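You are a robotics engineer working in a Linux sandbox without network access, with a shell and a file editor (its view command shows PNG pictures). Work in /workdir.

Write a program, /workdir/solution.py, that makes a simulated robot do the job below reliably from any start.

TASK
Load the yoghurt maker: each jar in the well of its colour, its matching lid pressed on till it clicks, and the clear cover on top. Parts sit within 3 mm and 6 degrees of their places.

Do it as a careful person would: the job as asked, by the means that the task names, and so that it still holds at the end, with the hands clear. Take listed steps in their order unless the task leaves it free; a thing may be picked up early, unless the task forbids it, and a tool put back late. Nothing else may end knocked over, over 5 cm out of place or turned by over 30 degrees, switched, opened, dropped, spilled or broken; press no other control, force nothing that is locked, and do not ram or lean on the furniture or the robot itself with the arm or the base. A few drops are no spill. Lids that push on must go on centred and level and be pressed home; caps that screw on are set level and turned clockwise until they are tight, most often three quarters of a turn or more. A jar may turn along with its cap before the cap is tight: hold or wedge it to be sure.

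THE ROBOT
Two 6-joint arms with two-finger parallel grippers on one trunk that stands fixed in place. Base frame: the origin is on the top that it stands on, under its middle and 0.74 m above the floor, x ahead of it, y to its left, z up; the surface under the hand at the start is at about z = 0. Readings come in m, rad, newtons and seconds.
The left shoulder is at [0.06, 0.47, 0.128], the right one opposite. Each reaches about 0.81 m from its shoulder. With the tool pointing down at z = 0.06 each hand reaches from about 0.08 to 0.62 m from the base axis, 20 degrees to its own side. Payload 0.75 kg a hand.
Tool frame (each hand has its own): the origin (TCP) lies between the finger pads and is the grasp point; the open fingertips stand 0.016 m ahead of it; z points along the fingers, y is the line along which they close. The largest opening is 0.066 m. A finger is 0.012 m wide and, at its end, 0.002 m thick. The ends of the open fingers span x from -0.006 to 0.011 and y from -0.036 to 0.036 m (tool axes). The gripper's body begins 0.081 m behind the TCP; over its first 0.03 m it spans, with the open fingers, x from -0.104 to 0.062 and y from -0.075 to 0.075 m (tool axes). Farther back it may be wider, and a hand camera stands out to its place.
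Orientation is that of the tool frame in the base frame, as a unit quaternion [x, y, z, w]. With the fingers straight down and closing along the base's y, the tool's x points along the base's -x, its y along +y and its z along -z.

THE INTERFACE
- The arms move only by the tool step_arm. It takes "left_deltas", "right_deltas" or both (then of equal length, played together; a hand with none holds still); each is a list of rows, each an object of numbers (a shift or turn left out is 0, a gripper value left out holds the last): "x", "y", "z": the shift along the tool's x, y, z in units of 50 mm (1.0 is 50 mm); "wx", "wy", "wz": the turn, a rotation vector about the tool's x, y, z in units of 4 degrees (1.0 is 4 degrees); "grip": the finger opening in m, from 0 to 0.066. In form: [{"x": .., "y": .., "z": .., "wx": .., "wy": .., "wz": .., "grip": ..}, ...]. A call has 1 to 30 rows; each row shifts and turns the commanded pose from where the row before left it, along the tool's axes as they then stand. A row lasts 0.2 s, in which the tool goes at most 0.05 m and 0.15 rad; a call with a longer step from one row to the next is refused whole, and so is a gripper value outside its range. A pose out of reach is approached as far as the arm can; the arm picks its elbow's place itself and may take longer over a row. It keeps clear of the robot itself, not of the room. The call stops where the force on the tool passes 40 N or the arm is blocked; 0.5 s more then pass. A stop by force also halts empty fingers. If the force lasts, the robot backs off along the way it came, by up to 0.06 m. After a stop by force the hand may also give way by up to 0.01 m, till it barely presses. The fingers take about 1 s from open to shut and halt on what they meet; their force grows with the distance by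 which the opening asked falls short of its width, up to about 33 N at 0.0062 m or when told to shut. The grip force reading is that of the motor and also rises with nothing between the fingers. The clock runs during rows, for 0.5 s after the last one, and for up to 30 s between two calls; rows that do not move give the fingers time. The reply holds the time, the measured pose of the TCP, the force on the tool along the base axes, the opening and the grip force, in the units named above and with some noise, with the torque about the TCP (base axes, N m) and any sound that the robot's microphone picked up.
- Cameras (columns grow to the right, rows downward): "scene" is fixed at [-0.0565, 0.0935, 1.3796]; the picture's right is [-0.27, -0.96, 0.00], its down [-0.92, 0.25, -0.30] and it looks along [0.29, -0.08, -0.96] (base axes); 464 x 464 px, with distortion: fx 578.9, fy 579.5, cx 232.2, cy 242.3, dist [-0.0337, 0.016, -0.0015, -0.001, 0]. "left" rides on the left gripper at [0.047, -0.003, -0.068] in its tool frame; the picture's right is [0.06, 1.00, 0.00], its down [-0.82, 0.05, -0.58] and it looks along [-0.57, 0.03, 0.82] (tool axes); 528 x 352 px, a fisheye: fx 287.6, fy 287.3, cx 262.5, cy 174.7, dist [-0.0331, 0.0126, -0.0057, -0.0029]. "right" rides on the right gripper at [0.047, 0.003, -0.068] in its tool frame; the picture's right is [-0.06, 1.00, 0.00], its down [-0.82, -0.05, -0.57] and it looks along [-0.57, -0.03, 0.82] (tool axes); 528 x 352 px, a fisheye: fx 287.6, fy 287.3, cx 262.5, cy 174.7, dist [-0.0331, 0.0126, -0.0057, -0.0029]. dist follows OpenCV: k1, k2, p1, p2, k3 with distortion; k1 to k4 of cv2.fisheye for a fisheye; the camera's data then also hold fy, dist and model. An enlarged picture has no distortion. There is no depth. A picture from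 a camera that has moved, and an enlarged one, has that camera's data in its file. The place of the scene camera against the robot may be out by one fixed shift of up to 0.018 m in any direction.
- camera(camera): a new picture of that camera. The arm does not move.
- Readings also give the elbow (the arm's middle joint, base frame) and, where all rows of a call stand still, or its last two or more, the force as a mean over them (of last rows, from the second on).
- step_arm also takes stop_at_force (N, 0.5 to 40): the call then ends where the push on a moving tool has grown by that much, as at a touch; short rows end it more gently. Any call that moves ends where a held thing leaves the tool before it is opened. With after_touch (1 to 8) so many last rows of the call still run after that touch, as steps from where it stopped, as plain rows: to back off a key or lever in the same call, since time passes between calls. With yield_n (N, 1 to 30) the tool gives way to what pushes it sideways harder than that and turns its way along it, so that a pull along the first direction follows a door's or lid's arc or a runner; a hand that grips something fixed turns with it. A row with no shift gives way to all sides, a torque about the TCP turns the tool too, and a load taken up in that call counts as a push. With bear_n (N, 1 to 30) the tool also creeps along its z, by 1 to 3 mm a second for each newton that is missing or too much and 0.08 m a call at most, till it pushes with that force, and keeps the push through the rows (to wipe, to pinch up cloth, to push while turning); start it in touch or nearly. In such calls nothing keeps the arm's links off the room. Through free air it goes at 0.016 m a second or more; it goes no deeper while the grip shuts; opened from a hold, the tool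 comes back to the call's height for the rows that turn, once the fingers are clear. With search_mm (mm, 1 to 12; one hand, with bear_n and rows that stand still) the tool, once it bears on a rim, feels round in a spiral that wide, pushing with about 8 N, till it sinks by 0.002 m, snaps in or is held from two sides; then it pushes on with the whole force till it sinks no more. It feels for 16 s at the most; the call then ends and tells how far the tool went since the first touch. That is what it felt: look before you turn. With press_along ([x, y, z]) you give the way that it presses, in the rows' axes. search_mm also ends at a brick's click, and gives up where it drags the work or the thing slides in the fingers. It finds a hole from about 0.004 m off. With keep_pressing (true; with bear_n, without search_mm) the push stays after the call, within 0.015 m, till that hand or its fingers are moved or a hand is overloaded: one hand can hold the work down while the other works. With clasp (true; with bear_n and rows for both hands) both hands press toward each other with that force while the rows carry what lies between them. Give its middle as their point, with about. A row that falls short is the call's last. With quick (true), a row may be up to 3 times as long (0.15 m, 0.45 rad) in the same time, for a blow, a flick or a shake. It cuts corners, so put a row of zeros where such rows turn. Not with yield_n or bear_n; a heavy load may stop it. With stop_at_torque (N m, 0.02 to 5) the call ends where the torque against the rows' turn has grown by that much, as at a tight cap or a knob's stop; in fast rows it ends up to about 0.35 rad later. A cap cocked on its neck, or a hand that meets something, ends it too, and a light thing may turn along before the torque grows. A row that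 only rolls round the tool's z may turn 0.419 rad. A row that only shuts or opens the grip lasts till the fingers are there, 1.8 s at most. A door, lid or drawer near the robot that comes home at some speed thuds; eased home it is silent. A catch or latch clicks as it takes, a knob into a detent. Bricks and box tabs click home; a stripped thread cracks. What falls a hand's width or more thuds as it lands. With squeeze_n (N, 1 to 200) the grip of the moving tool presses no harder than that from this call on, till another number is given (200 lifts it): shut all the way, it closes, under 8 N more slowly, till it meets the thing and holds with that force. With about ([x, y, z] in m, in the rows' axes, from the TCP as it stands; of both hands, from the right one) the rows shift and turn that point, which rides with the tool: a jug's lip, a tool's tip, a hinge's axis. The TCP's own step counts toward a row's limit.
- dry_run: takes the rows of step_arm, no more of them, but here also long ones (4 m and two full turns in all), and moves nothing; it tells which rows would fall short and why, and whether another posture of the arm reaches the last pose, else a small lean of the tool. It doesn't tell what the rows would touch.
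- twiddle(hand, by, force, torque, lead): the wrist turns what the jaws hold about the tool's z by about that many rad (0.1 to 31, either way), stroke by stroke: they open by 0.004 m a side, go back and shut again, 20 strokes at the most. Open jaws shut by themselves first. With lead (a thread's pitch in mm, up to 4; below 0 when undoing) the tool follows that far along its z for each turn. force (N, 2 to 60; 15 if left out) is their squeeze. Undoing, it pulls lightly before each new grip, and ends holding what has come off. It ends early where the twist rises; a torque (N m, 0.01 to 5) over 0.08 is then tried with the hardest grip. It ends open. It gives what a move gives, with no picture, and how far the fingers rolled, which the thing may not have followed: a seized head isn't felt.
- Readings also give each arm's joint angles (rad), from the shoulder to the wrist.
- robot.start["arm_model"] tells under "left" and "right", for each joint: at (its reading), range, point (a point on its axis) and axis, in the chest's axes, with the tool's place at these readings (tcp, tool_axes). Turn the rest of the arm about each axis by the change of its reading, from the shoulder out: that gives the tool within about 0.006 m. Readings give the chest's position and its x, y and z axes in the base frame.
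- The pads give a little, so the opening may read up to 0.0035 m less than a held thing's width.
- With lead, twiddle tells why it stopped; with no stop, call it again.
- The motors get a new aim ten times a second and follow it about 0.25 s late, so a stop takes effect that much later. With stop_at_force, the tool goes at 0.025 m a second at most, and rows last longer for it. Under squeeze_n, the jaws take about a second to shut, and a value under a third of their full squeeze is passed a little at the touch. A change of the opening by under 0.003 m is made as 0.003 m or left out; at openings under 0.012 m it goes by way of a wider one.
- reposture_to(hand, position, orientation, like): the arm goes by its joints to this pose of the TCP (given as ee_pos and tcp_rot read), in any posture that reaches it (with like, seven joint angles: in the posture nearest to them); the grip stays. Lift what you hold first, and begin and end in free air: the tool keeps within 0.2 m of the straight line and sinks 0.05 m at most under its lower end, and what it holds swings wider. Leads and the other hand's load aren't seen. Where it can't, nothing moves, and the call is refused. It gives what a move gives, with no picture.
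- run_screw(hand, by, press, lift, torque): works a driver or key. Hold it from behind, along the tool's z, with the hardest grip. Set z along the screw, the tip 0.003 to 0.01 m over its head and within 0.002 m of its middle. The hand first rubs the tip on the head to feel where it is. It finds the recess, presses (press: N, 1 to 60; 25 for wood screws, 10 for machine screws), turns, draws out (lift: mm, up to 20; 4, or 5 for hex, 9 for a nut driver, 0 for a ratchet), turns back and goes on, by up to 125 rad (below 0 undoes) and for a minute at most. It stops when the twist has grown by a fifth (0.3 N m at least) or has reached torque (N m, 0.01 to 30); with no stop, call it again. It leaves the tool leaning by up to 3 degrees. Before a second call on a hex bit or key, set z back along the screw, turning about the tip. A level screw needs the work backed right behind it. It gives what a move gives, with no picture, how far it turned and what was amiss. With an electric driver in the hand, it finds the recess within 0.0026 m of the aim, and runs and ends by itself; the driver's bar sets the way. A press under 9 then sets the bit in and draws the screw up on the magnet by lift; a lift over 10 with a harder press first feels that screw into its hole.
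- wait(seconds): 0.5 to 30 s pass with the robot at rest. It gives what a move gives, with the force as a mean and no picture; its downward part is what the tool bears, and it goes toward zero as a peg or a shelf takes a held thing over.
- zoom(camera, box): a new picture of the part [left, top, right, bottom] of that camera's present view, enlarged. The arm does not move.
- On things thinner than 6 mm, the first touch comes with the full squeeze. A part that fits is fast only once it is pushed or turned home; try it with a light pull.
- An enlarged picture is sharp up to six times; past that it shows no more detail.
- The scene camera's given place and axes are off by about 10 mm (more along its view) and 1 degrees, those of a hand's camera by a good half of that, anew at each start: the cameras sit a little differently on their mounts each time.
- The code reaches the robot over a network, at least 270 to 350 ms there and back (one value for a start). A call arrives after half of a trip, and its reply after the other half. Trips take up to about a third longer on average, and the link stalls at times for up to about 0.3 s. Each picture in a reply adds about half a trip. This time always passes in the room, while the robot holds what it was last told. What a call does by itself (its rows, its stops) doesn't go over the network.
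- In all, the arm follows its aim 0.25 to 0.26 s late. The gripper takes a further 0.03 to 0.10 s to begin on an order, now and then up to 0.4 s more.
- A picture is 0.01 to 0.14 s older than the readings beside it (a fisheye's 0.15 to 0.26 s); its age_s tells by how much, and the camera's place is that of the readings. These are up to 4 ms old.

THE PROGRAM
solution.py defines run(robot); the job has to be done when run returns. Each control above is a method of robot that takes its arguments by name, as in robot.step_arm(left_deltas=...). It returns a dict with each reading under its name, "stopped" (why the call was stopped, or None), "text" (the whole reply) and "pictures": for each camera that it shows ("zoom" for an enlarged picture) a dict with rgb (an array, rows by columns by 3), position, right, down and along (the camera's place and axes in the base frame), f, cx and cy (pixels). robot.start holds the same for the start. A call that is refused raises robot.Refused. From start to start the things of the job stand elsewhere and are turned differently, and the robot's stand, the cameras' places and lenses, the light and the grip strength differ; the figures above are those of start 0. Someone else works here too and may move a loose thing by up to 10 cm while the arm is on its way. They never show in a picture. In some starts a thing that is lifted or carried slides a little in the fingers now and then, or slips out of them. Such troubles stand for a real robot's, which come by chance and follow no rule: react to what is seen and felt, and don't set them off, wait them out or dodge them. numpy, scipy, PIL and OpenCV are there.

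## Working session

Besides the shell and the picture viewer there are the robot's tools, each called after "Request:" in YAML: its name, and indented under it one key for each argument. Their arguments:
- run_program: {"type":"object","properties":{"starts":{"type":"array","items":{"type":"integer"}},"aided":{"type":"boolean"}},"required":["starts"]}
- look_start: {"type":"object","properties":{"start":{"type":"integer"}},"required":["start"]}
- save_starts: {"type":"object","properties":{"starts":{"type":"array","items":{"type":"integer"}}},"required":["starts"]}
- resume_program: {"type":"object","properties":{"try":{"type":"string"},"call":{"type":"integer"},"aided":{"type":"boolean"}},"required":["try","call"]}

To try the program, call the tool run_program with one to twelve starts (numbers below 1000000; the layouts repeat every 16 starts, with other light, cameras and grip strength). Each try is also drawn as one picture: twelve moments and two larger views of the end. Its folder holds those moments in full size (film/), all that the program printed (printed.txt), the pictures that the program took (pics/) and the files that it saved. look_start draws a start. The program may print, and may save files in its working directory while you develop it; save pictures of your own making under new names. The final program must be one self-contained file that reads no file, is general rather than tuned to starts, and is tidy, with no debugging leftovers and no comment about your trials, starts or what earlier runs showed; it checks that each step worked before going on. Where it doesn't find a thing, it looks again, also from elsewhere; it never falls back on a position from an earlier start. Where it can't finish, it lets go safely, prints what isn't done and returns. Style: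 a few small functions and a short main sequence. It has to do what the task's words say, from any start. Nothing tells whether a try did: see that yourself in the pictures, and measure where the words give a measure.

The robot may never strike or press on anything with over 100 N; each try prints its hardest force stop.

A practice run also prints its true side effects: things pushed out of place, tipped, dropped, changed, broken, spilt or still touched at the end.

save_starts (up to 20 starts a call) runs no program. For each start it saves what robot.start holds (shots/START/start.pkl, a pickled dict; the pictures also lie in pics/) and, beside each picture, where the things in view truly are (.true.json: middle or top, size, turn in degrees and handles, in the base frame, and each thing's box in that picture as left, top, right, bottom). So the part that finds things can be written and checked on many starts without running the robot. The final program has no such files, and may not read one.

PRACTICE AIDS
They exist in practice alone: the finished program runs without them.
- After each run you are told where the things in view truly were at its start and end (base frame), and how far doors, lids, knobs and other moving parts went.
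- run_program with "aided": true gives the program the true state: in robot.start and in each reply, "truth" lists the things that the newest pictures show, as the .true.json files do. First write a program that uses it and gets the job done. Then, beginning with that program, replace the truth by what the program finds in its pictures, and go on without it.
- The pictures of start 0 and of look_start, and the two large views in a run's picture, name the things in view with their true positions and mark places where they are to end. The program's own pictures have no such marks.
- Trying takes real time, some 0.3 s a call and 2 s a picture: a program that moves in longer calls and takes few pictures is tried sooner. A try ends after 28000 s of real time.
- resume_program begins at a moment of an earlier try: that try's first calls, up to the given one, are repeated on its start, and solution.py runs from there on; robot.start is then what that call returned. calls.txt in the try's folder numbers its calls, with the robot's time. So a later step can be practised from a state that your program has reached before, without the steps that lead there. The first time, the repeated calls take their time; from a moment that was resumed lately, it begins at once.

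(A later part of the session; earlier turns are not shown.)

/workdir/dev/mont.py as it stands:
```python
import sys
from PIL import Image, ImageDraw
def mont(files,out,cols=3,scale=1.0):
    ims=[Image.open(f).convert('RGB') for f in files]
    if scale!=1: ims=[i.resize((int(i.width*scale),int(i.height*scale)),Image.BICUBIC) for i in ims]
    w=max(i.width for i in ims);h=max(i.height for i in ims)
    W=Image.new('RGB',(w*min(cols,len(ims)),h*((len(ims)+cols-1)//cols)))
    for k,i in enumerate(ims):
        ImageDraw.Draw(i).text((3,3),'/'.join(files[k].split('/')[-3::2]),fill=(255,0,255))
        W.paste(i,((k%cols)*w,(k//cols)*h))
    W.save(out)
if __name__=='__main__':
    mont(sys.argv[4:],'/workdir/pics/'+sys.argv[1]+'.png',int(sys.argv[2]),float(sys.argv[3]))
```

View /workdir/pics/m.png

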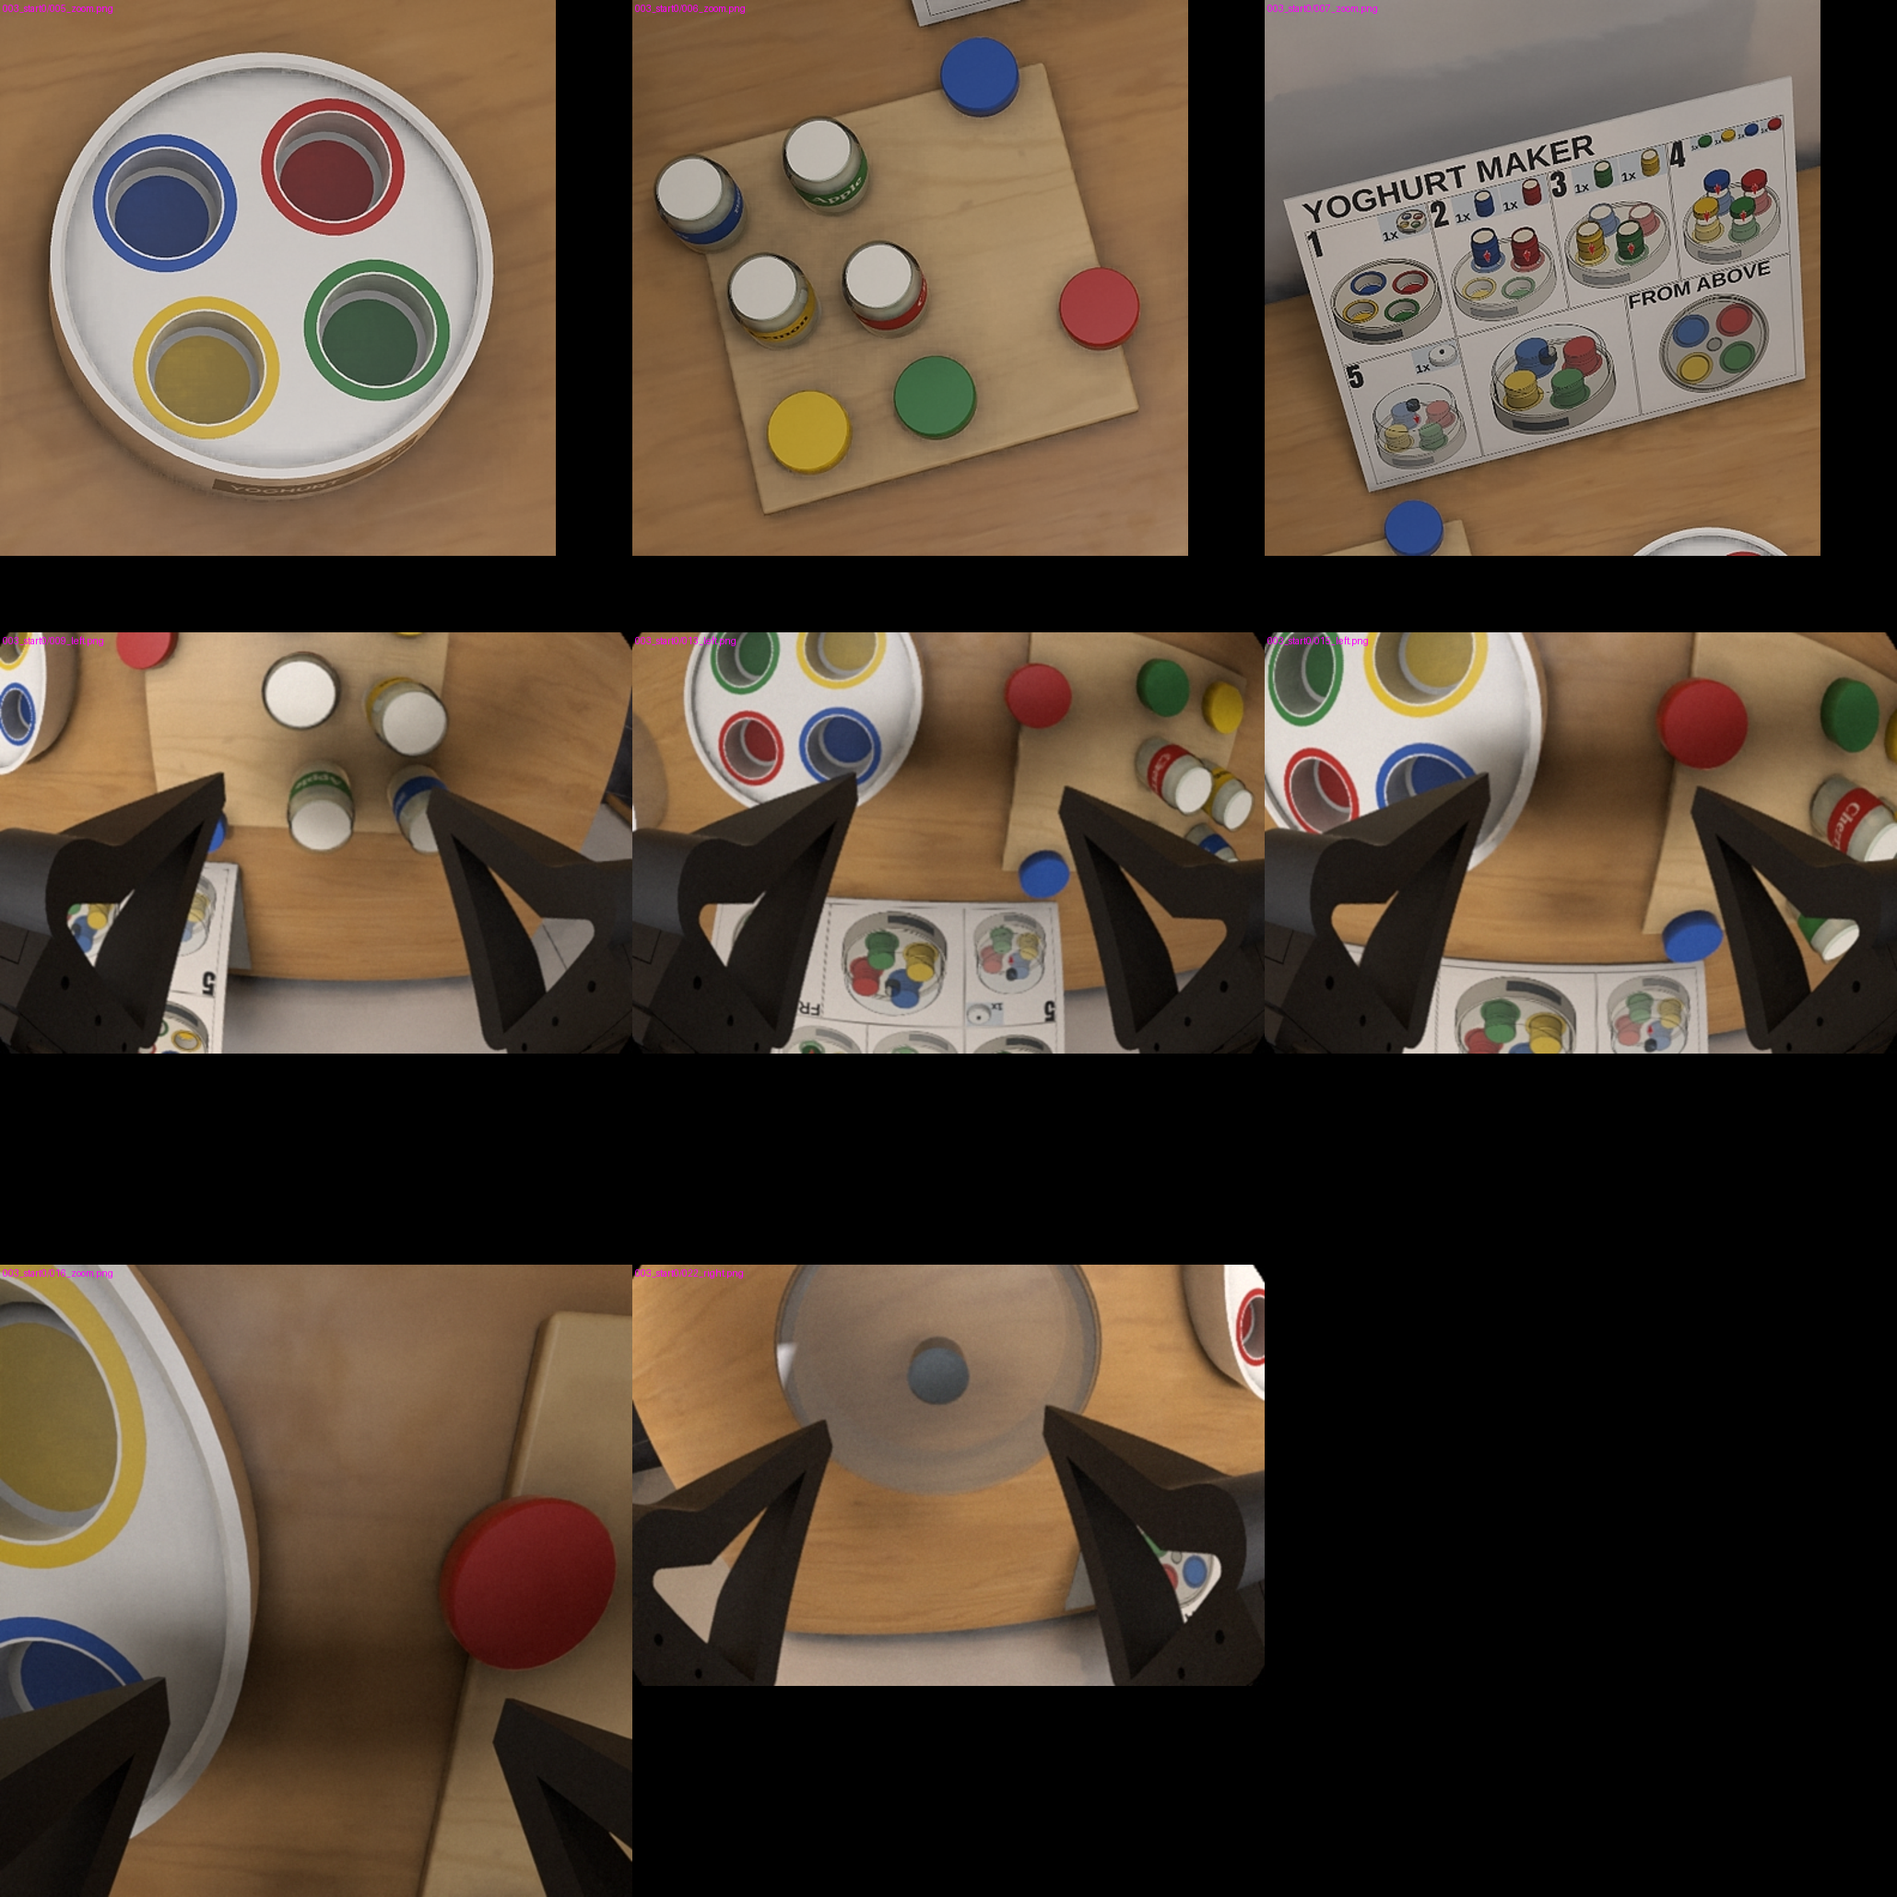

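```bash
cd /workdir && cat > dev/base.py <<'EOF'
import numpy as np, pickle, time
from scipy.spatial.transform import Rotation as Rot
DOWN = np.diag([-1.,1,-1])
class Logger:
    def __init__(s,robot):
        s.r=robot; s.start=robot.start; s.Refused=robot.Refused; s.log=[('start',{},robot.start)]; s.last=dict(robot.start)
    def __getattr__(s,n):
        f=getattr(s.r,n)
        def g(**k):
            r=f(**k); s.log.append((n,k,r)); s.last.update(r); return r
        return g
    def save(s): pickle.dump(s.log,open('log.pkl','wb'))
def pose(r,h): return np.array(r[h+'_ee_pos']), Rot.from_quat(r[h+'_tcp_rot']).as_matrix()
def ori(yaw=0,tilt=0): return Rot.from_euler('ZY',[yaw,-tilt],degrees=True).as_matrix()@DOWN
def rows(p0,R0,p1,R1,step=0.03,turn=0.12,grip=None):
    w=Rot.from_matrix(R0.T@R1).as_rotvec()
    n=int(max(1,np.ceil(np.linalg.norm(p1-p0)/step),np.ceil(np.linalg.norm(w)/turn)))
    out=[];R=R0
    for i in range(n):
        d=R.T@(p1-p0)/n/0.05; a=np.degrees(w/n)/4
        row=dict(x=d[0],y=d[1],z=d[2],wx=a[0],wy=a[1],wz=a[2])
        row={k:float(v) for k,v in row.items()}
        if grip is not None: row['grip']=grip
        out.append(row); R=R@Rot.from_rotvec(w/n).as_matrix()
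    return out
def go(robot,h,p,R=DOWN,n=1,say=True,step=0.03,**k):
    p=np.array(p,float)
    for i in range(n):
        r=robot.step_arm(**{h+'_deltas':rows(*pose(robot.last,h),p,R,step=step)},**k)
        q,Q=pose(r,h)
        if say: print('go' if i==0 else '  ',h,p.round(3),'err mm',((q-p)*1000).round(1),'deg',np.degrees(Rot.from_matrix(Q@R.T).as_rotvec()).round(1),'F',r[h+'_force'],r['stopped'] or '', r.get('sound',''))
    return r
def grip(robot,h,w,**k):
    r=robot.step_arm(**{h+'_deltas':[{'grip':w}]},**k); print('grip',w,r[h+'_grip_width'],r[h+'_finger_force'],r[h+'_ee_pos'],r['stopped'] or ''); return r
def run(robot):
    robot=Logger(robot)
    try: main(robot)
    finally: robot.save()
EOF
cat > dev/e2.py <<'EOF'
def main(robot):
    m=[t for t in robot.start['truth'] if t['name']=='yoghurt maker'][0]['centre']
    m=np.array([m[0],m[1],0])
    h='right'
    for d,yaw,tilt in [((0,0,.2),0,0),((-.03,0,.16),0,0),((-.05,0,.12),0,0),((-.04,.03,.12),0,0),((-.02,-.03,.12),0,0),((-.03,0,.14),0,0),((-.03,-.03,.14),45,0),((0,-.04,.14),90,0),((.03,-.03,.14),135,0),((-.03,.03,.14),-45,0),((0,.04,.14),-90,0),((-.05,-.05,.12),50,20),((-.07,-.07,.10),50,40),((0,0,.16),50,-20),((-.03,0,.14),0,0)]:
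        go(robot,h,m+d,ori(yaw,tilt),n=3)
        robot.camera(camera=h)
    p=m+(-.03,0,.14)
    for d in [(2,0,0),(2,2,0),(0,2,0),(0,0,0),(0,0,-3),(0,0,0),(-4,0,0),(0,0,0)]:
        go(robot,h,p+np.array(d)/1000,ori(0,0),n=3)
        robot.camera(camera=h)
    for w in (0.05,0.03,0.0,0.066):
        grip(robot,h,w); robot.camera(camera=h)
    r=robot.zoom(camera=h,box=[0,0,528,352]); print({k:(v if k!='rgb' else v.shape) for k,v in r['pictures']['zoom'].items()})
    r=robot.zoom(camera=h,box=[140,80,400,200]); print({k:(v if k!='rgb' else v.shape) for k,v in r['pictures']['zoom'].items()})
EOF
cat dev/base.py dev/e2.py > solution.py
```

```text
(no output)
```

Request:
run_program:
  starts: [0,2]
  aided: true

```text
start 0: the program ran to its end; ended at 111 s after 102 calls; force stops 0; side effects: none; picture: runs/004_start0/film.png
truly, at the start (base frame, m): yoghurt maker middle [0.29, -0.129, 0.025], turned -93.0 degrees; cherry yoghurt jar middle [0.333, 0.187, 0.046], turned -177.0 degrees; blueberry yoghurt jar middle [0.421, 0.289, 0.046], turned 14.0 degrees; lemon yoghurt jar middle [0.345, 0.258, 0.046], turned -90.0 degrees; apple yoghurt jar middle [0.424, 0.205, 0.046], turned -81.0 degrees; clear cover middle [0.35, -0.419, 0.041], turned -4.0 degrees; red jar lid middle [0.29, 0.058, 0.018], turned -100.0 degrees; blue jar lid middle [0.467, 0.094, 0.018], turned -58.0 degrees; yellow jar lid middle [0.262, 0.258, 0.018], turned 90.0 degrees; green jar lid middle [0.262, 0.175, 0.018], turned 90.0 degrees; yoghurt board middle [0.345, 0.175, 0.005], turned -90.0 degrees; yoghurt leaflet middle [0.615, -0.085, 0.133], turned -90.0 degrees; light switch rocker middle [0.735, 0.4, 0.353], turned to -7.0 degrees (shut -7.0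, open 7.0)
truly, at the end (base frame, m): yoghurt maker middle [0.29, -0.129, 0.025], turned -93.0 degrees; cherry yoghurt jar middle [0.333, 0.187, 0.046], turned -177.0 degrees; blueberry yoghurt jar middle [0.421, 0.289, 0.046], turned 14.0 degrees; lemon yoghurt jar middle [0.345, 0.258, 0.046], turned -90.0 degrees; apple yoghurt jar middle [0.424, 0.205, 0.046], turned -81.0 degrees; clear cover middle [0.35, -0.419, 0.041], turned -4.0 degrees; red jar lid middle [0.29, 0.058, 0.018], turned -100.0 degrees; blue jar lid middle [0.467, 0.094, 0.018], turned -58.0 degrees; yellow jar lid middle [0.262, 0.258, 0.018], turned 90.0 degrees; green jar lid middle [0.262, 0.175, 0.018], turned 90.0 degrees; yoghurt board middle [0.345, 0.175, 0.005], turned -90.0 degrees; light switch rocker middle [0.735, 0.4, 0.353], turned to -7.0 degrees (shut -7.0, open 7.0); yoghurt leaflet middle [0.615, -0.085, 0.133], turned -90.0 degrees
truly, parts that move: light switch rocker turns from -7 (shut) to 7 (open) degrees: -7 at the start, -7 to -7 on the way, -7 at the end
2] deg [-0.1  0.3  0.1] F [-3.3, -6.3, -2.1]  
go right [ 0.26  -0.127  0.14 ] err mm [ 0.3  1.6 -1.1] deg [-0.3 -0.2 -0.3] F [-0.7, -1.3, -1.5]  
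   right [ 0.26  -0.127  0.14 ] err mm [ 0.3  1.7 -1.1] deg [-0.2  0.   0.2] F [2.3, 5.5, 0.6]  
   right [ 0.26  -0.127  0.14 ] err mm [-0.2  0.  -2.4] deg [-0.3  0.   0.1] F [4.7, 8.9, 1.0]  
go right [ 0.26  -0.129  0.14 ] err mm [ 0.8  1.  -0.4] deg [0.3 0.1 0. ] F [4.4, 8.4, -0.5]  
   right [ 0.26  -0.129  0.14 ] err mm [ 0.2 -0.2  0.3] deg [0.3 0.1 0. ] F [5.1, 7.8, -2.1]  
   right [ 0.26  -0.129  0.14 ] err mm [-0.3 -1.5  0.7] deg [-0.2 -0.2  0. ] F [3.8, 4.7, -1.1]  
go right [ 0.26  -0.129  0.137] err mm [ 0.3 -0.6  3.7] deg [ 0.1 -0.5 -0.1] F [2.2, 5.4, 1.1]  
   right [ 0.26  -0.129  0.137] err mm [-0.8  1.   3.3] deg [0.5 0.1 0. ] F [1.6, 2.0, 3.2]  
   right [ 0.26  -0.129  0.137] err mm [-0.5 -0.1  0.8] deg [ 0.5 -0.1  0.1] F [1.0, 1.4, 3.1]  
go right [ 0.26  -0.129  0.14 ] err mm [-0.9 -2.  -3.3] deg [-0.3  0.3  0.1] F [-4.7, -6.7, -1.4]  
   right [ 0.26  -0.129  0.14 ] err mm [ 0.5 -0.3  0.5] deg [-0.2  0.2 -0.3] F [-3.8, -6.4, -2.2]  
   right [ 0.26  -0.129  0.14 ] err mm [1.7 1.6 0. ] deg [ 0.3 -0.2  0. ] F [3.1, 3.4, 1.2]  
go right [ 0.256 -0.129  0.14 ] err mm [ 0.5  1.9 -2.1] deg [-0.2 -0.1  0. ] F [3.2, 6.1, 0.5]  
   right [ 0.256 -0.129  0.14 ] err mm [-0.5 -0.1 -3.4] deg [-0.6  0.1  0. ] F [5.5, 8.6, -0.8]  
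   right [ 0.256 -0.129  0.14 ] err mm [-0.4 -0.6 -0.8] deg [-0.1  0.2  0.1] F [4.2, 8.3, -0.7]  
go right [ 0.26  -0.129  0.14 ] err mm [-1.8 -2.6 -0.5] deg [-0.1  0.3  0.1] F [2.2, 3.1, -3.0]  
   right [ 0.26  -0.129  0.14 ] err mm [ 0.  -1.   2.3] deg [ 0.2 -0.2 -0.5] F [-1.2, -3.3, -3.0]  
   right [ 0.26  -0.129  0.14 ] err mm [ 0.2 -0.8  2.6] deg [ 0.3 -0.3 -0.1] F [-2.4, -4.5, -1.6]  
grip 0.05 0.0501 0.1 [0.2613, -0.1283, 0.1442] 
grip 0.03 0.03 0.0 [0.261, -0.1279, 0.1444] 
grip 0.0 0.0 26.0 [0.2612, -0.1279, 0.1445] 
grip 0.066 0.066 0.1 [0.2607, -0.1275, 0.1445] 
{'position': array([ 0.2138, -0.1253,  0.2132]), 'right': array([0.0573, 0.9983, 0.0118]), 'down': array([ 0.8126, -0.0536,  0.5803]), 'along': array([ 0.5799, -0.0236, -0.8143]), 'f': 123.1, 'cx': 263.8, 'cy': 263.8, 'age_s': 0.173, 'rgb': (528, 528, 3)}
{'position': array([ 0.2139, -0.1253,  0.2132]), 'right': array([0.0574, 0.9983, 0.0119]), 'down': array([ 0.8126, -0.0536,  0.5803]), 'along': array([ 0.5799, -0.0236, -0.8143]), 'f': 515.1, 'cx': 245.9, 'cy': 336.2, 'age_s': 0.182, 'rgb': (528, 528, 3)}

start 2: the program ran to its end; ended at 112 s after 102 calls; force stops 0; side effects: none; picture: runs/004_start2/film.png
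truly, at the start (base frame, m): yoghurt maker middle [0.187, -0.111, 0.025], turned -9.0 degrees; cherry yoghurt jar middle [0.217, 0.079, 0.046], turned 150.0 degrees; blueberry yoghurt jar middle [0.337, 0.366, 0.025], turned -5.0 degrees; lemon yoghurt jar middle [0.222, 0.301, 0.046], turned 89.0 degrees; apple yoghurt jar middle [0.322, 0.076, 0.046], turned 139.0 degrees; clear cover middle [0.249, -0.382, 0.041], turned 165.0 degrees; red jar lid middle [0.239, 0.19, 0.018], turned -129.0 degrees; blue jar lid middle [0.118, 0.106, 0.018], turned 65.0 degrees; yellow jar lid middle [0.119, 0.302, 0.015], turned -154.0 degrees; green jar lid middle [0.154, 0.188, 0.018], turned 89.0 degrees; light switch rocker middle [0.635, 0.4, 0.353], turned to -7.0 degrees (shut -7.0, open 7.0); yoghurt board middle [0.237, 0.186, 0.005], turned -91.0 degrees; yoghurt leaflet middle [0.51, -0.138, 0.133], turned -88.0 degrees
truly, at the end (base frame, m): yoghurt maker middle [0.187, -0.111, 0.025], turned -9.0 degrees; cherry yoghurt jar middle [0.217, 0.079, 0.046], turned 150.0 degrees; blueberry yoghurt jar middle [0.337, 0.366, 0.025], turned -5.0 degrees; lemon yoghurt jar middle [0.222, 0.301, 0.046], turned 89.0 degrees; apple yoghurt jar middle [0.322, 0.076, 0.046], turned 139.0 degrees; clear cover middle [0.249, -0.382, 0.041], turned 165.0 degrees; red jar lid middle [0.239, 0.19, 0.018], turned -129.0 degrees; blue jar lid middle [0.118, 0.106, 0.018], turned 65.0 degrees; yellow jar lid middle [0.119, 0.302, 0.015], turned -154.0 degrees; green jar lid middle [0.154, 0.188, 0.018], turned 89.0 degrees; light switch rocker middle [0.635, 0.4, 0.353], turned to -7.0 degrees (shut -7.0, open 7.0); yoghurt board middle [0.237, 0.186, 0.005], turned -91.0 degrees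; yoghurt leaflet middle [0.51, -0.138, 0.133], turned -88.0 degrees
truly, parts that move: light switch rocker turns from -7 (shut) to 7 (open) degrees: -7 at the start, -7 to -7 on the way, -7 at the end
] deg [-0.2  0.   0.2] F [-1.7, -7.1, -1.8]  
go right [ 0.157 -0.109  0.14 ] err mm [ 0.2  1.2 -0.1] deg [-0.1  0.   0.2] F [0.4, 1.9, 1.8]  
   right [ 0.157 -0.109  0.14 ] err mm [ 0.3  1.5 -0.5] deg [ 0.1 -0.1 -0.3] F [1.5, 5.3, 1.5]  
   right [ 0.157 -0.109  0.14 ] err mm [-0.8  0.2 -2.4] deg [-0.1  0.2  0.1] F [2.2, 7.6, 1.7]  
go right [ 0.157 -0.111  0.14 ] err mm [-1.   0.6 -2.6] deg [-0.5  0.2  0.1] F [2.5, 7.3, -1.6]  
   right [ 0.157 -0.111  0.14 ] err mm [-0.1 -0.9  1.4] deg [0.1 0.  0.1] F [2.0, 9.6, 1.0]  
   right [ 0.157 -0.111  0.14 ] err mm [ 0.5 -0.9  1. ] deg [0.2 0.  0. ] F [1.9, 10.1, 1.8]  
go right [ 0.157 -0.111  0.137] err mm [ 0.6 -0.6  3.9] deg [ 0.3 -0.1  0. ] F [0.0, 2.0, 1.4]  
   right [ 0.157 -0.111  0.137] err mm [1.3 0.6 3.2] deg [ 0.5 -0.3 -0.5] F [0.3, 0.7, 4.5]  
   right [ 0.157 -0.111  0.137] err mm [-0.6  0.7 -0.4] deg [ 0.2 -0.2 -0.2] F [0.1, -0.4, 3.1]  
go right [ 0.157 -0.111  0.14 ] err mm [-1.2 -1.7 -3.9] deg [-0.6  0.   0.2] F [-1.7, -5.4, -1.3]  
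   right [ 0.157 -0.111  0.14 ] err mm [-0.1 -1.5 -1.8] deg [-0.6  0.2  0.2] F [-2.6, -8.0, -1.8]  
   right [ 0.157 -0.111  0.14 ] err mm [ 0.1 -1.1 -1.6] deg [-0.5  0.2  0.2] F [-0.6, -5.9, -2.6]  
go right [ 0.153 -0.111  0.14 ] err mm [ 1.1  1.7 -1. ] deg [ 0.   0.1 -0.2] F [1.5, 2.3, -0.6]  
   right [ 0.153 -0.111  0.14 ] err mm [-0.5  2.2 -0.8] deg [-0.1 -0.2 -0.2] F [2.3, 7.5, -0.2]  
   right [ 0.153 -0.111  0.14 ] err mm [-0.3  1.3  0.1] deg [ 0.5 -0.1  0.3] F [0.3, 6.8, -1.3]  
go right [ 0.157 -0.111  0.14 ] err mm [-1.1 -0.8  0.1] deg [0.2 0.2 0.1] F [1.0, 6.9, -1.1]  
   right [ 0.157 -0.111  0.14 ] err mm [ 0.3 -2.8  0.6] deg [-0.2  0.3  0. ] F [-1.6, -4.0, -4.1]  
   right [ 0.157 -0.111  0.14 ] err mm [ 1.7 -1.6  2. ] deg [ 0.  -0.1 -0.5] F [-0.7, -6.0, -2.1]  
grip 0.05 0.0499 0.1 [0.1589, -0.1112, 0.1422] 
grip 0.03 0.0299 0.1 [0.159, -0.111, 0.1425] 
grip 0.0 0.0 21.5 [0.1591, -0.1107, 0.1427] 
grip 0.066 0.066 0.1 [0.1591, -0.1108, 0.143] 
{'position': array([ 0.1115, -0.1085,  0.2115]), 'right': array([0.062 , 0.9981, 0.0069]), 'down': array([ 0.8108, -0.0544,  0.5829]), 'along': array([ 0.5821, -0.0306, -0.8125]), 'f': 123.1, 'cx': 263.8, 'cy': 263.8, 'age_s': 0.212, 'rgb': (528, 528, 3)}
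{'position': array([ 0.1115, -0.1084,  0.2115]), 'right': array([0.0619, 0.9981, 0.007 ]), 'down': array([ 0.8108, -0.0544,  0.5829]), 'along': array([ 0.5821, -0.0305, -0.8125]), 'f': 515.1, 'cx': 245.9, 'cy': 336.2, 'age_s': 0.194, 'rgb': (528, 528, 3)}
```

```bash
cd /workdir; head -24 runs/004_start0/printed.txt | cut -c1-110; F=($(ls runs/004_start0/pics/*.png | grep -v 000_)); python3 dev/mont.py m 3 1 ${F[2]} ${F[5]} ${F[8]} ${F[11]} ${F[12]} ${F[13]} ${F[25]} ${F[27]} ${F[28]}
```

```text
go right [ 0.29  -0.129  0.2  ] err mm [ 0.5  0.4 -4.3] deg [-0.6  0.5  0.1] F [5.3, 8.4, 2.5]  
   right [ 0.29  -0.129  0.2  ] err mm [-0.4 -0.7 -0.5] deg [0.1 0.  0. ] F [5.5, 8.2, 1.8]  
   right [ 0.29  -0.129  0.2  ] err mm [-0.5 -0.8 -0.3] deg [0.1 0.  0. ] F [-0.2, -0.2, -3.7]  
go right [ 0.26  -0.129  0.16 ] err mm [0.8 1.6 1.2] deg [ 0.1 -0.1  0.1] F [5.0, 8.9, 0.9]  
   right [ 0.26  -0.129  0.16 ] err mm [0.6 0.9 0.4] deg [ 0.   0.  -0.3] F [4.9, 7.6, 1.0]  
   right [ 0.26  -0.129  0.16 ] err mm [-0.3 -0.4 -0.7] deg [-0.2  0.1  0. ] F [6.0, 8.8, -0.1]  
go right [ 0.24  -0.129  0.12 ] err mm [-0.1 -0.2  3. ] deg [ 0.  -0.1  0.2] F [4.4, 6.0, -0.3]  
   right [ 0.24  -0.129  0.12 ] err mm [0.4 0.6 1.2] deg [ 0.3 -0.3 -0.2] F [1.8, 5.1, 2.1]  
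   right [ 0.24  -0.129  0.12 ] err mm [-0.3 -0.2  0.1] deg [ 0.3 -0.2  0.2] F [2.8, 5.9, 1.4]  
go right [ 0.25  -0.099  0.12 ] err mm [ 0.3 -3.7  0.6] deg [ 0.   0.  -0.3] F [-3.3, -7.3, -1.3]  
   right [ 0.25  -0.099  0.12 ] err mm [-1.3  0.1  0.1] deg [ 0.  -0.1  0.1] F [-3.3, -7.6, -2.2]  
   right [ 0.25  -0.099  0.12 ] err mm [-0.5  1.6  0.6] deg [-0.3  0.   0.2] F [-3.2, -7.4, -1.8]  
go right [ 0.27  -0.159  0.12 ] err mm [ 1.9  2.2 -5.4] deg [-0.3  0.5 -0.3] F [4.2, 7.0, 0.1]  
   right [ 0.27  -0.159  0.12 ] err mm [ 0.3  0.4 -0.1] deg [0.2 0.1 0.2] F [4.3, 7.7, -1.9]  
   right [ 0.27  -0.159  0.12 ] err mm [0. 0. 0.] deg [0.2 0.1 0.2] F [4.6, 7.7, -0.9]  
go right [ 0.26  -0.129  0.14 ] err mm [-2.  -3.5  3.7] deg [ 0.2 -0.5 -0.2] F [-3.8, -6.2, -1.8]  
   right [ 0.26  -0.129  0.14 ] err mm [0.3 0.5 0.8] deg [-0.2 -0.3 -0.2] F [-4.7, -6.2, -2.6]  
   right [ 0.26  -0.129  0.14 ] err mm [0.  1.  0.8] deg [-0.2 -0.2  0.3] F [-2.9, -3.0, -0.4]  
go right [ 0.26  -0.159  0.14 ] err mm [-0.1  2.4 -5.7] deg [-0.4  0.7 -0.4] F [5.7, 7.5, 0.6]  
   right [ 0.26  -0.159  0.14 ] err mm [ 1.  -0.4  0.4] deg [0.2 0.2 0.2] F [5.1, 8.3, 0.1]  
   right [ 0.26  -0.159  0.14 ] err mm [ 0.9 -1.1  0.5] deg [0.2 0.1 0.3] F [5.3, 7.8, -0.3]  
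go right [ 0.29  -0.169  0.14 ] err mm [-3.7 -0.7  3.7] deg [ 0.5 -0.3 -0.5] F [-4.9, -5.8, -1.5]  
   right [ 0.29  -0.169  0.14 ] err mm [ 0.9 -1.4  0.1] deg [ 0.1 -0.1  0.4] F [-4.3, -5.9, -2.5]  
   right [ 0.29  -0.169  0.14 ] err mm [ 0.3  0.7 -0.5] deg [-0.1 -0.1 -0.1] F [-3.8, -4.8, -2.3]  
```

View /workdir/pics/m.png

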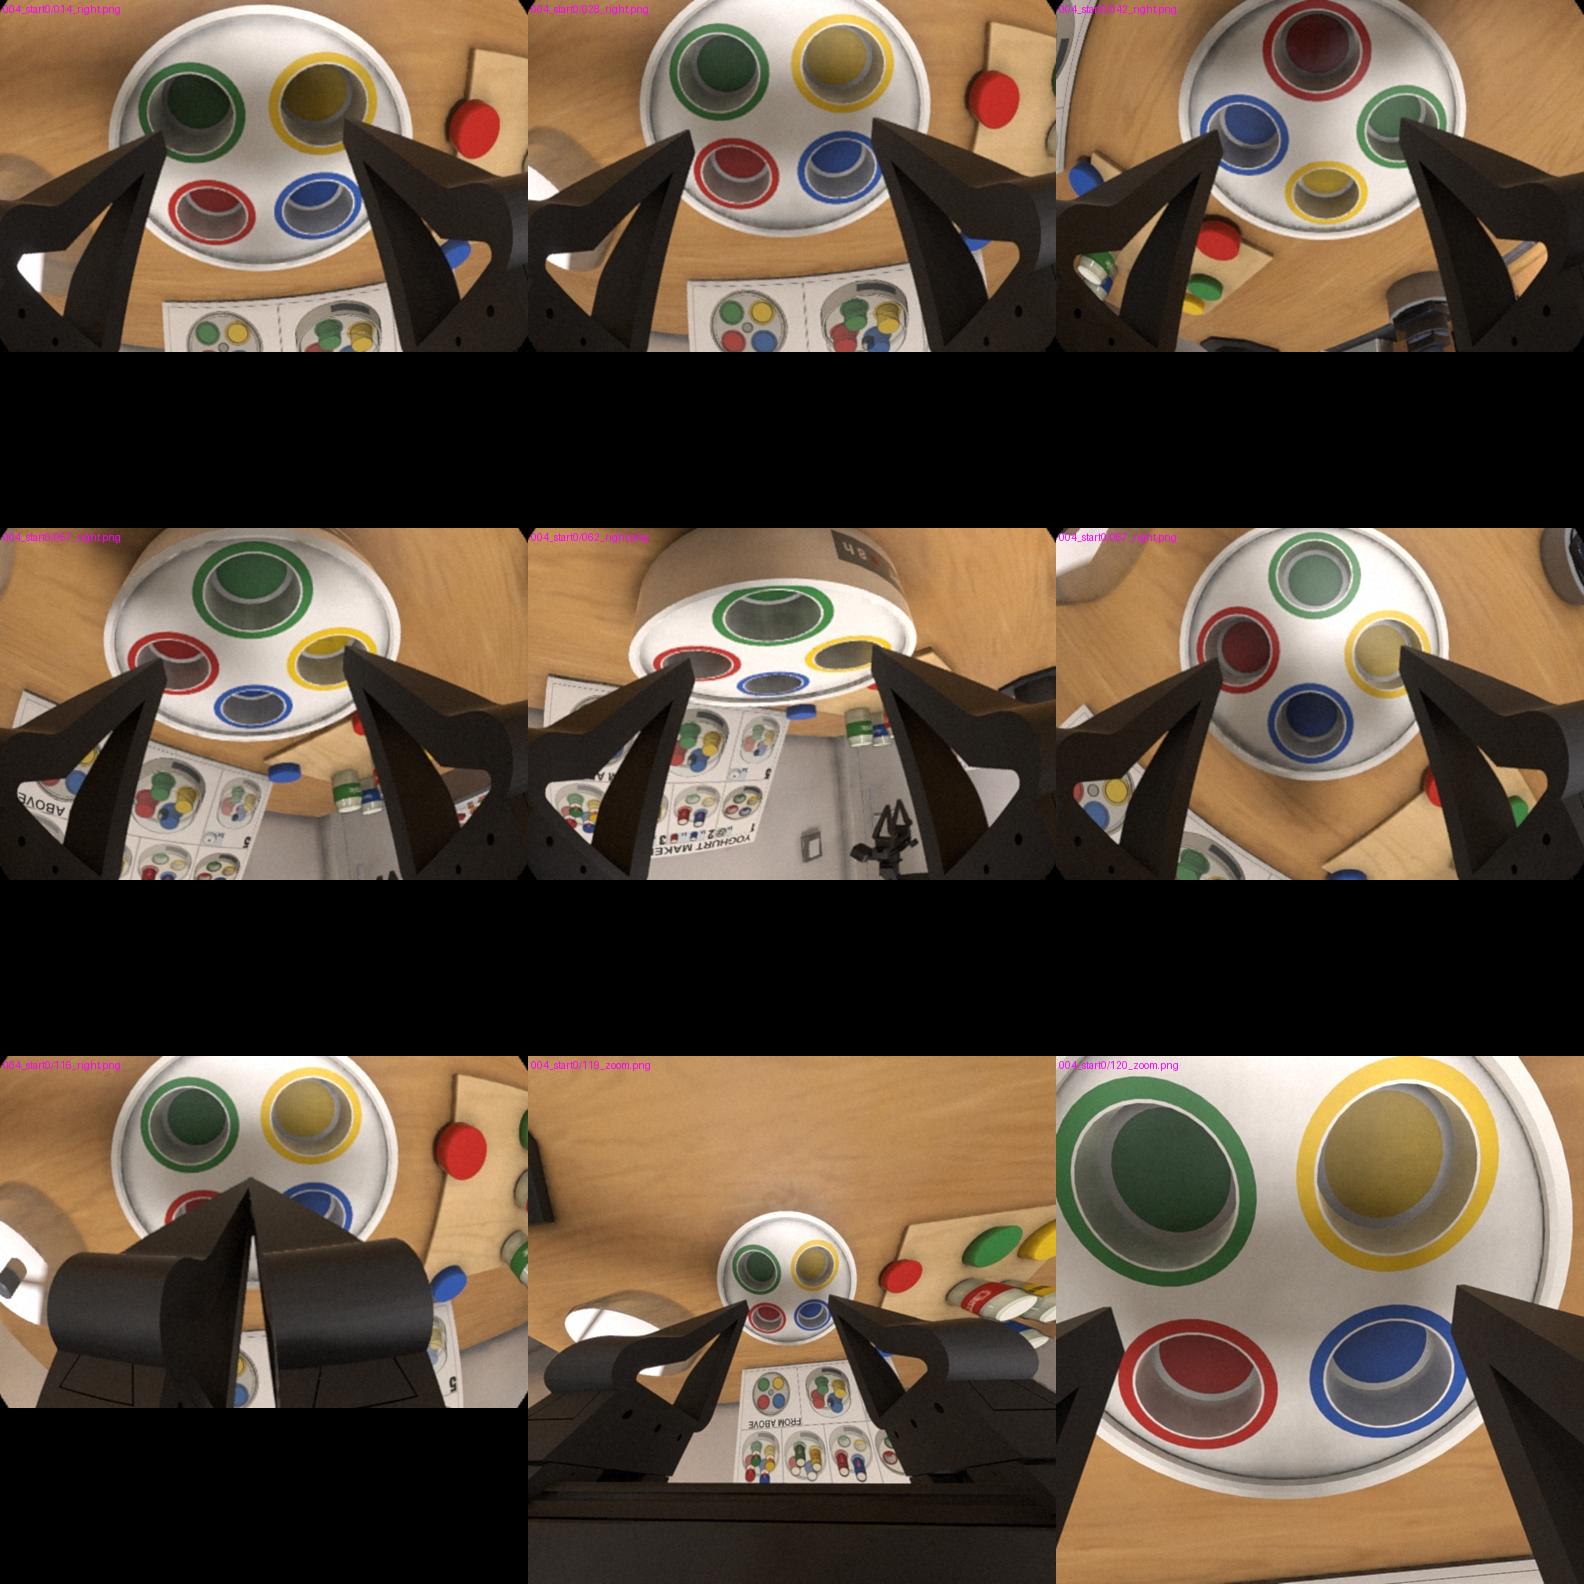

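```bash
cd /workdir && cat > dev/vis.py <<'EOF'
import numpy as np, cv2, pickle
from scipy.spatial.transform import Rotation as Rot
from scipy.ndimage import map_coordinates
from scipy.optimize import least_squares
def camR(p): 
    u,_,v=np.linalg.svd(np.array([p['right'],p['down'],p['along']]).T); return u@v
def proj(p,X):
    """X in camera frame"""
    x,y,z=X[...,0],X[...,1],np.maximum(X[...,2],1e-4)
    x,y=x/z,y/z; r2=x*x+y*y
    m=p.get('model'); d=p.get('dist')
    if m=='fisheye':
        r=np.sqrt(r2)+1e-12; t=np.arctan(r); s=t*(1+d[0]*t**2+d[1]*t**4+d[2]*t**6+d[3]*t**8)/r; x,y=x*s,y*s
    elif m=='radial':
        s=1+d[0]*r2+d[1]*r2**2+d[4]*r2**3
        x,y=x*s+2*d[2]*x*y+d[3]*(r2+2*x*x),y*s+d[2]*(r2+2*y*y)+2*d[3]*x*y
    return np.stack([p['f']*x+p['cx'],p.get('fy',p['f'])*y+p['cy']],-1)
def wproj(p,X): return proj(p,(X-p['position'])@camR(p))
def circ(c,r,n=90):
    a=np.linspace(0,2*np.pi,n,endpoint=False)
    d=np.stack([np.cos(a),np.sin(a),0*a],1)
    return np.array(c)+r*d, np.stack([-np.sin(a),np.cos(a),0*a],1), d
def sample(img,uv):
    return cv2.remap(img,uv[...,0].astype(np.float32),uv[...,1].astype(np.float32),cv2.INTER_LINEAR,borderMode=cv2.BORDER_CONSTANT,borderValue=(np.nan,)*4)
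def load(run): return pickle.load(open(f'/workdir/runs/{run}/log.pkl','rb'))
def pics(log,cam=None):
    out=[]
    for n,k,r in log[1:]:
        for c,p in r.get('pictures',{}).items():
            if cam is None or c==cam: out.append((p,r,k))
    return out
def draw(p,uvs,s=2,cols=((255,0,255),(0,255,255),(0,255,0),(255,128,0))):
    im=cv2.resize(p['rgb'],None,fx=s,fy=s,interpolation=cv2.INTER_CUBIC)
    for i,uv in enumerate(uvs):
        for u,v in uv:
            if np.isfinite(u) and abs(u)<5000 and abs(v)<5000: cv2.circle(im,(int(round((u+.5)*s-.5)),int(round((v+.5)*s-.5))),1,cols[i%len(cols)],-1)
    return im
def save(name,ims,cols=3):
    h=max(i.shape[0] for i in ims); w=max(i.shape[1] for i in ims)
    W=np.zeros((h*((len(ims)+cols-1)//cols),w*min(cols,len(ims)),3),np.uint8)
    for k,i in enumerate(ims): W[k//cols*h:k//cols*h+i.shape[0],k%cols*w:k%cols*w+i.shape[1]]=i
    cv2.imwrite(f'/workdir/pics/{name}.png',W[...,::-1])
EOF
cat > dev/a1.py <<'EOF'
from vis import *
import json
from PIL import Image
p=json.load(open('/workdir/runs/003_start0/pics/005_zoom.json')); p={k:np.array(v) if isinstance(v,list) else v for k,v in p.items()}
im=np.array(Image.open('/workdir/runs/003_start0/pics/005_zoom.png').convert('RGB'))
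# rectify on z=.046
g=np.arange(-110,110,.25)/1000
X=np.stack(np.broadcast_arrays(.29-g[:,None],-.129-g[None],.047),-1)
uv=wproj(p,X)
R=cv2.remap(im,uv[...,0].astype('f4'),uv[...,1].astype('f4'),cv2.INTER_CUBIC)
hsv=cv2.cvtColor(R,cv2.COLOR_RGB2HSV)
m=(hsv[...,1]<50).astype('u1')
cs,hi=cv2.findContours(m,cv2.RETR_TREE,cv2.CHAIN_APPROX_NONE)
for c in cs:
    if len(c)>300:
        e=cv2.fitEllipse(c); print(np.round(np.array(e[0])/4,2),np.round(np.array(e[1])/4,2))
save('m',[R])
EOF
cd dev; python3 a1.py
```

```text
[214.35 208.45] [11.83 53.29]
[102.88 118.5 ] [200.52 200.71]
[139.24 161.82] [65.68 65.77]
[139.22 161.85] [54.17 54.24]
[134.84 166.8 ] [39.29 42.91]
[ 60.31 158.04] [66.61 66.69]
[ 60.27 158.09] [53.28 53.32]
[ 57.15 163.29] [41.22 43.9 ]
[ 56.63 163.68] [52.74 61.51]
[143.04  82.81] [66.33 66.47]
[143.01  82.84] [53.58 53.63]
[138.86  88.75] [38.6  43.61]
[142.52  84.87] [48.49 51.33]
[64.07 79.04] [66.07 66.15]
[64.07 79.05] [53.85 53.9 ]
[61.08 85.21] [39.16 43.48]
[203.9    7.35] [15.44 87.53]
```

View /workdir/pics/m.png

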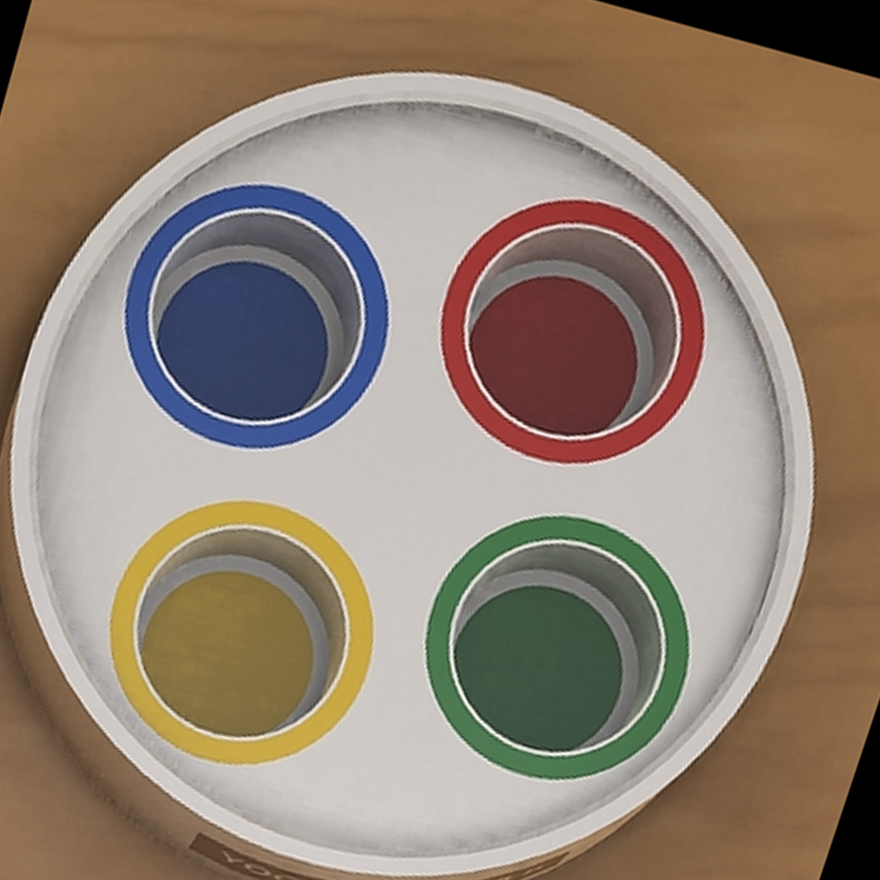

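```bash
cd /workdir/dev && cat >> vis.py <<'EOF'
def chroma(rgb):
    f=rgb.astype('f4')+8
    return f/f.sum(2,keepdims=True)
def rt(v): 
    return Rot.from_rotvec(v[3:6]).as_matrix(), np.array(v[:3])
def sat(rgb):
    f=rgb.astype('f4'); return ((f.max(2)-f.min(2))/(f.max(2)+10)).astype('f4')
def edges(p,img,X,T,N,reach,sign):
    """X,T(angent),N(outward) in camera frame; returns uv target, normal, strength"""
    uv=proj(p,X); t=proj(p,X+T*1e-4)-uv; t/=np.linalg.norm(t,axis=1,keepdims=True)
    n=np.stack([t[:,1],-t[:,0]],1); n*=np.sign(((proj(p,X+N*1e-4)-uv)*n).sum(1))[:,None]
    s=np.arange(-reach-2,reach+2.01,.25)
    prof=sample(img,uv[:,None]+n[:,None]*s[None,:,None])
    g=(prof[:,8:]-prof[:,:-8])*sign; s=s[4:-4]
    g=np.nan_to_num(g,nan=-1)
    k=g.argmax(1); i=np.arange(len(k))
    # centroid around the peak
    w=np.clip(g-.6*g[i,k][:,None],0,None)*(abs(np.arange(len(s))[None]-k[:,None])<8)
    off=(w*s).sum(1)/(w.sum(1)+1e-9)
    return uv+n*off[:,None],n,g[i,k]*np.isfinite(prof).all(1)
EOF
cat > a2.py <<'EOF'
from vis import *
import sys
def model(zd=.044,ro=.033,rw=.056):
    P=[circ((rw*np.cos(a),rw*np.sin(a),zd),ro,60) for a in np.radians([45,135,225,315])]+[circ((0,0,.05),.1,120)]
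    return [np.concatenate(x) for x in zip(*P)]
def fit(p,Rm,tm):
    S=sat(p['rgb']); S[p['rgb'].max(2)<62]=np.nan
    S=cv2.GaussianBlur(S,(0,0),.7)
    Rc=camR(p); R=Rc.T@Rm; t=Rc.T@(tm-p['position'])
    X,T,N=model(); sign=np.r_[-np.ones(240),np.ones(120)][:,None]
    # coarse
    best=None
    I=np.nan_to_num(S,nan=.3)
    for a in np.radians(np.arange(-8,8.1,.5)):
      for b in np.radians(np.arange(-8,8.1,.5)):
        D=Rot.from_rotvec([a,b,0]).as_matrix()
        f=lambda Y:np.nan_to_num(sample(I,proj(p,(Y@R.T+t)@D.T)[None]),nan=.3)[0]
        sc=((f(X+N*.003)-f(X-N*.003))*sign[:,0]).sum()
        if best is None or sc>best[0]: best=(sc,D)
    R,t=best[1]@R,best[1]@t
    for reach in (8,6,4,3,2,2):
        q,n,g=edges(p,S,X@R.T+t,T@R.T,N@R.T,reach,sign); ok=g>.12
        def res(v):
            dR,dt=rt(v); return ((proj(p,X[ok]@(dR@R).T+t+dt)-q[ok])*n[ok]).sum(1)
        o=least_squares(res,np.zeros(6),loss='cauchy',f_scale=reach/4,x_scale=[.001]*3+[.01]*3)
        dR,dt=rt(o.x); R,t=dR@R,t+dt
    return R,t,q,n,ok,np.median(abs(o.fun))
if __name__=='__main__':
  for run in sys.argv[1:]:
    log=load(run); m=[t for t in log[0][2]['truth'] if t['name']=='yoghurt maker'][0]
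    Rm=Rot.from_euler('z',m['yaw'],degrees=True).as_matrix(); tm=np.array([*m['centre'][:2],0])
    ims=[];data=[]
    for p,r,k in pics(log,'right'):
        R,t,q,n,ok,e=fit(p,Rm,tm); data.append((p,R,t,q,n,ok,r))
        Rc=Rm@R.T; pc=tm-Rc@t
        Rt=Rot.from_quat(r['right_tcp_rot']).as_matrix(); pt=np.array(r['right_ee_pos'])
        D=Rc@camR(p).T; tcp=pc+D@(pt-p['position'])
        print(pt.round(3),'tcp err',((tcp-pt)*1000).round(1),'rot base',np.degrees(Rot.from_matrix(D).as_rotvec()).round(1),'tool',(Rt.T@np.degrees(Rot.from_matrix(D).as_rotvec())).round(1),ok.sum(),round(e,2),np.round(r['right_joint angles'],2)[[0,1,3,4,5,6]])
        ims.append(draw(p,[proj(p,model()[0]@R.T+t),q[ok]],1))
    save('m',ims[:12],4)
    pickle.dump(data,open(f'/tmp/{run}.pkl','wb'))
EOF
python3 a2.py 004_start2 004_start0
```

```text
Traceback (most recent call last):
  File "/workdir/dev/a2.py", line 36, in <module>
    Rt=Rot.from_quat(r['right_tcp_rot']).as_matrix(); pt=np.array(r['right_ee_pos'])
                     ~^^^^^^^^^^^^^^^^^
KeyError: 'right_tcp_rot'
```

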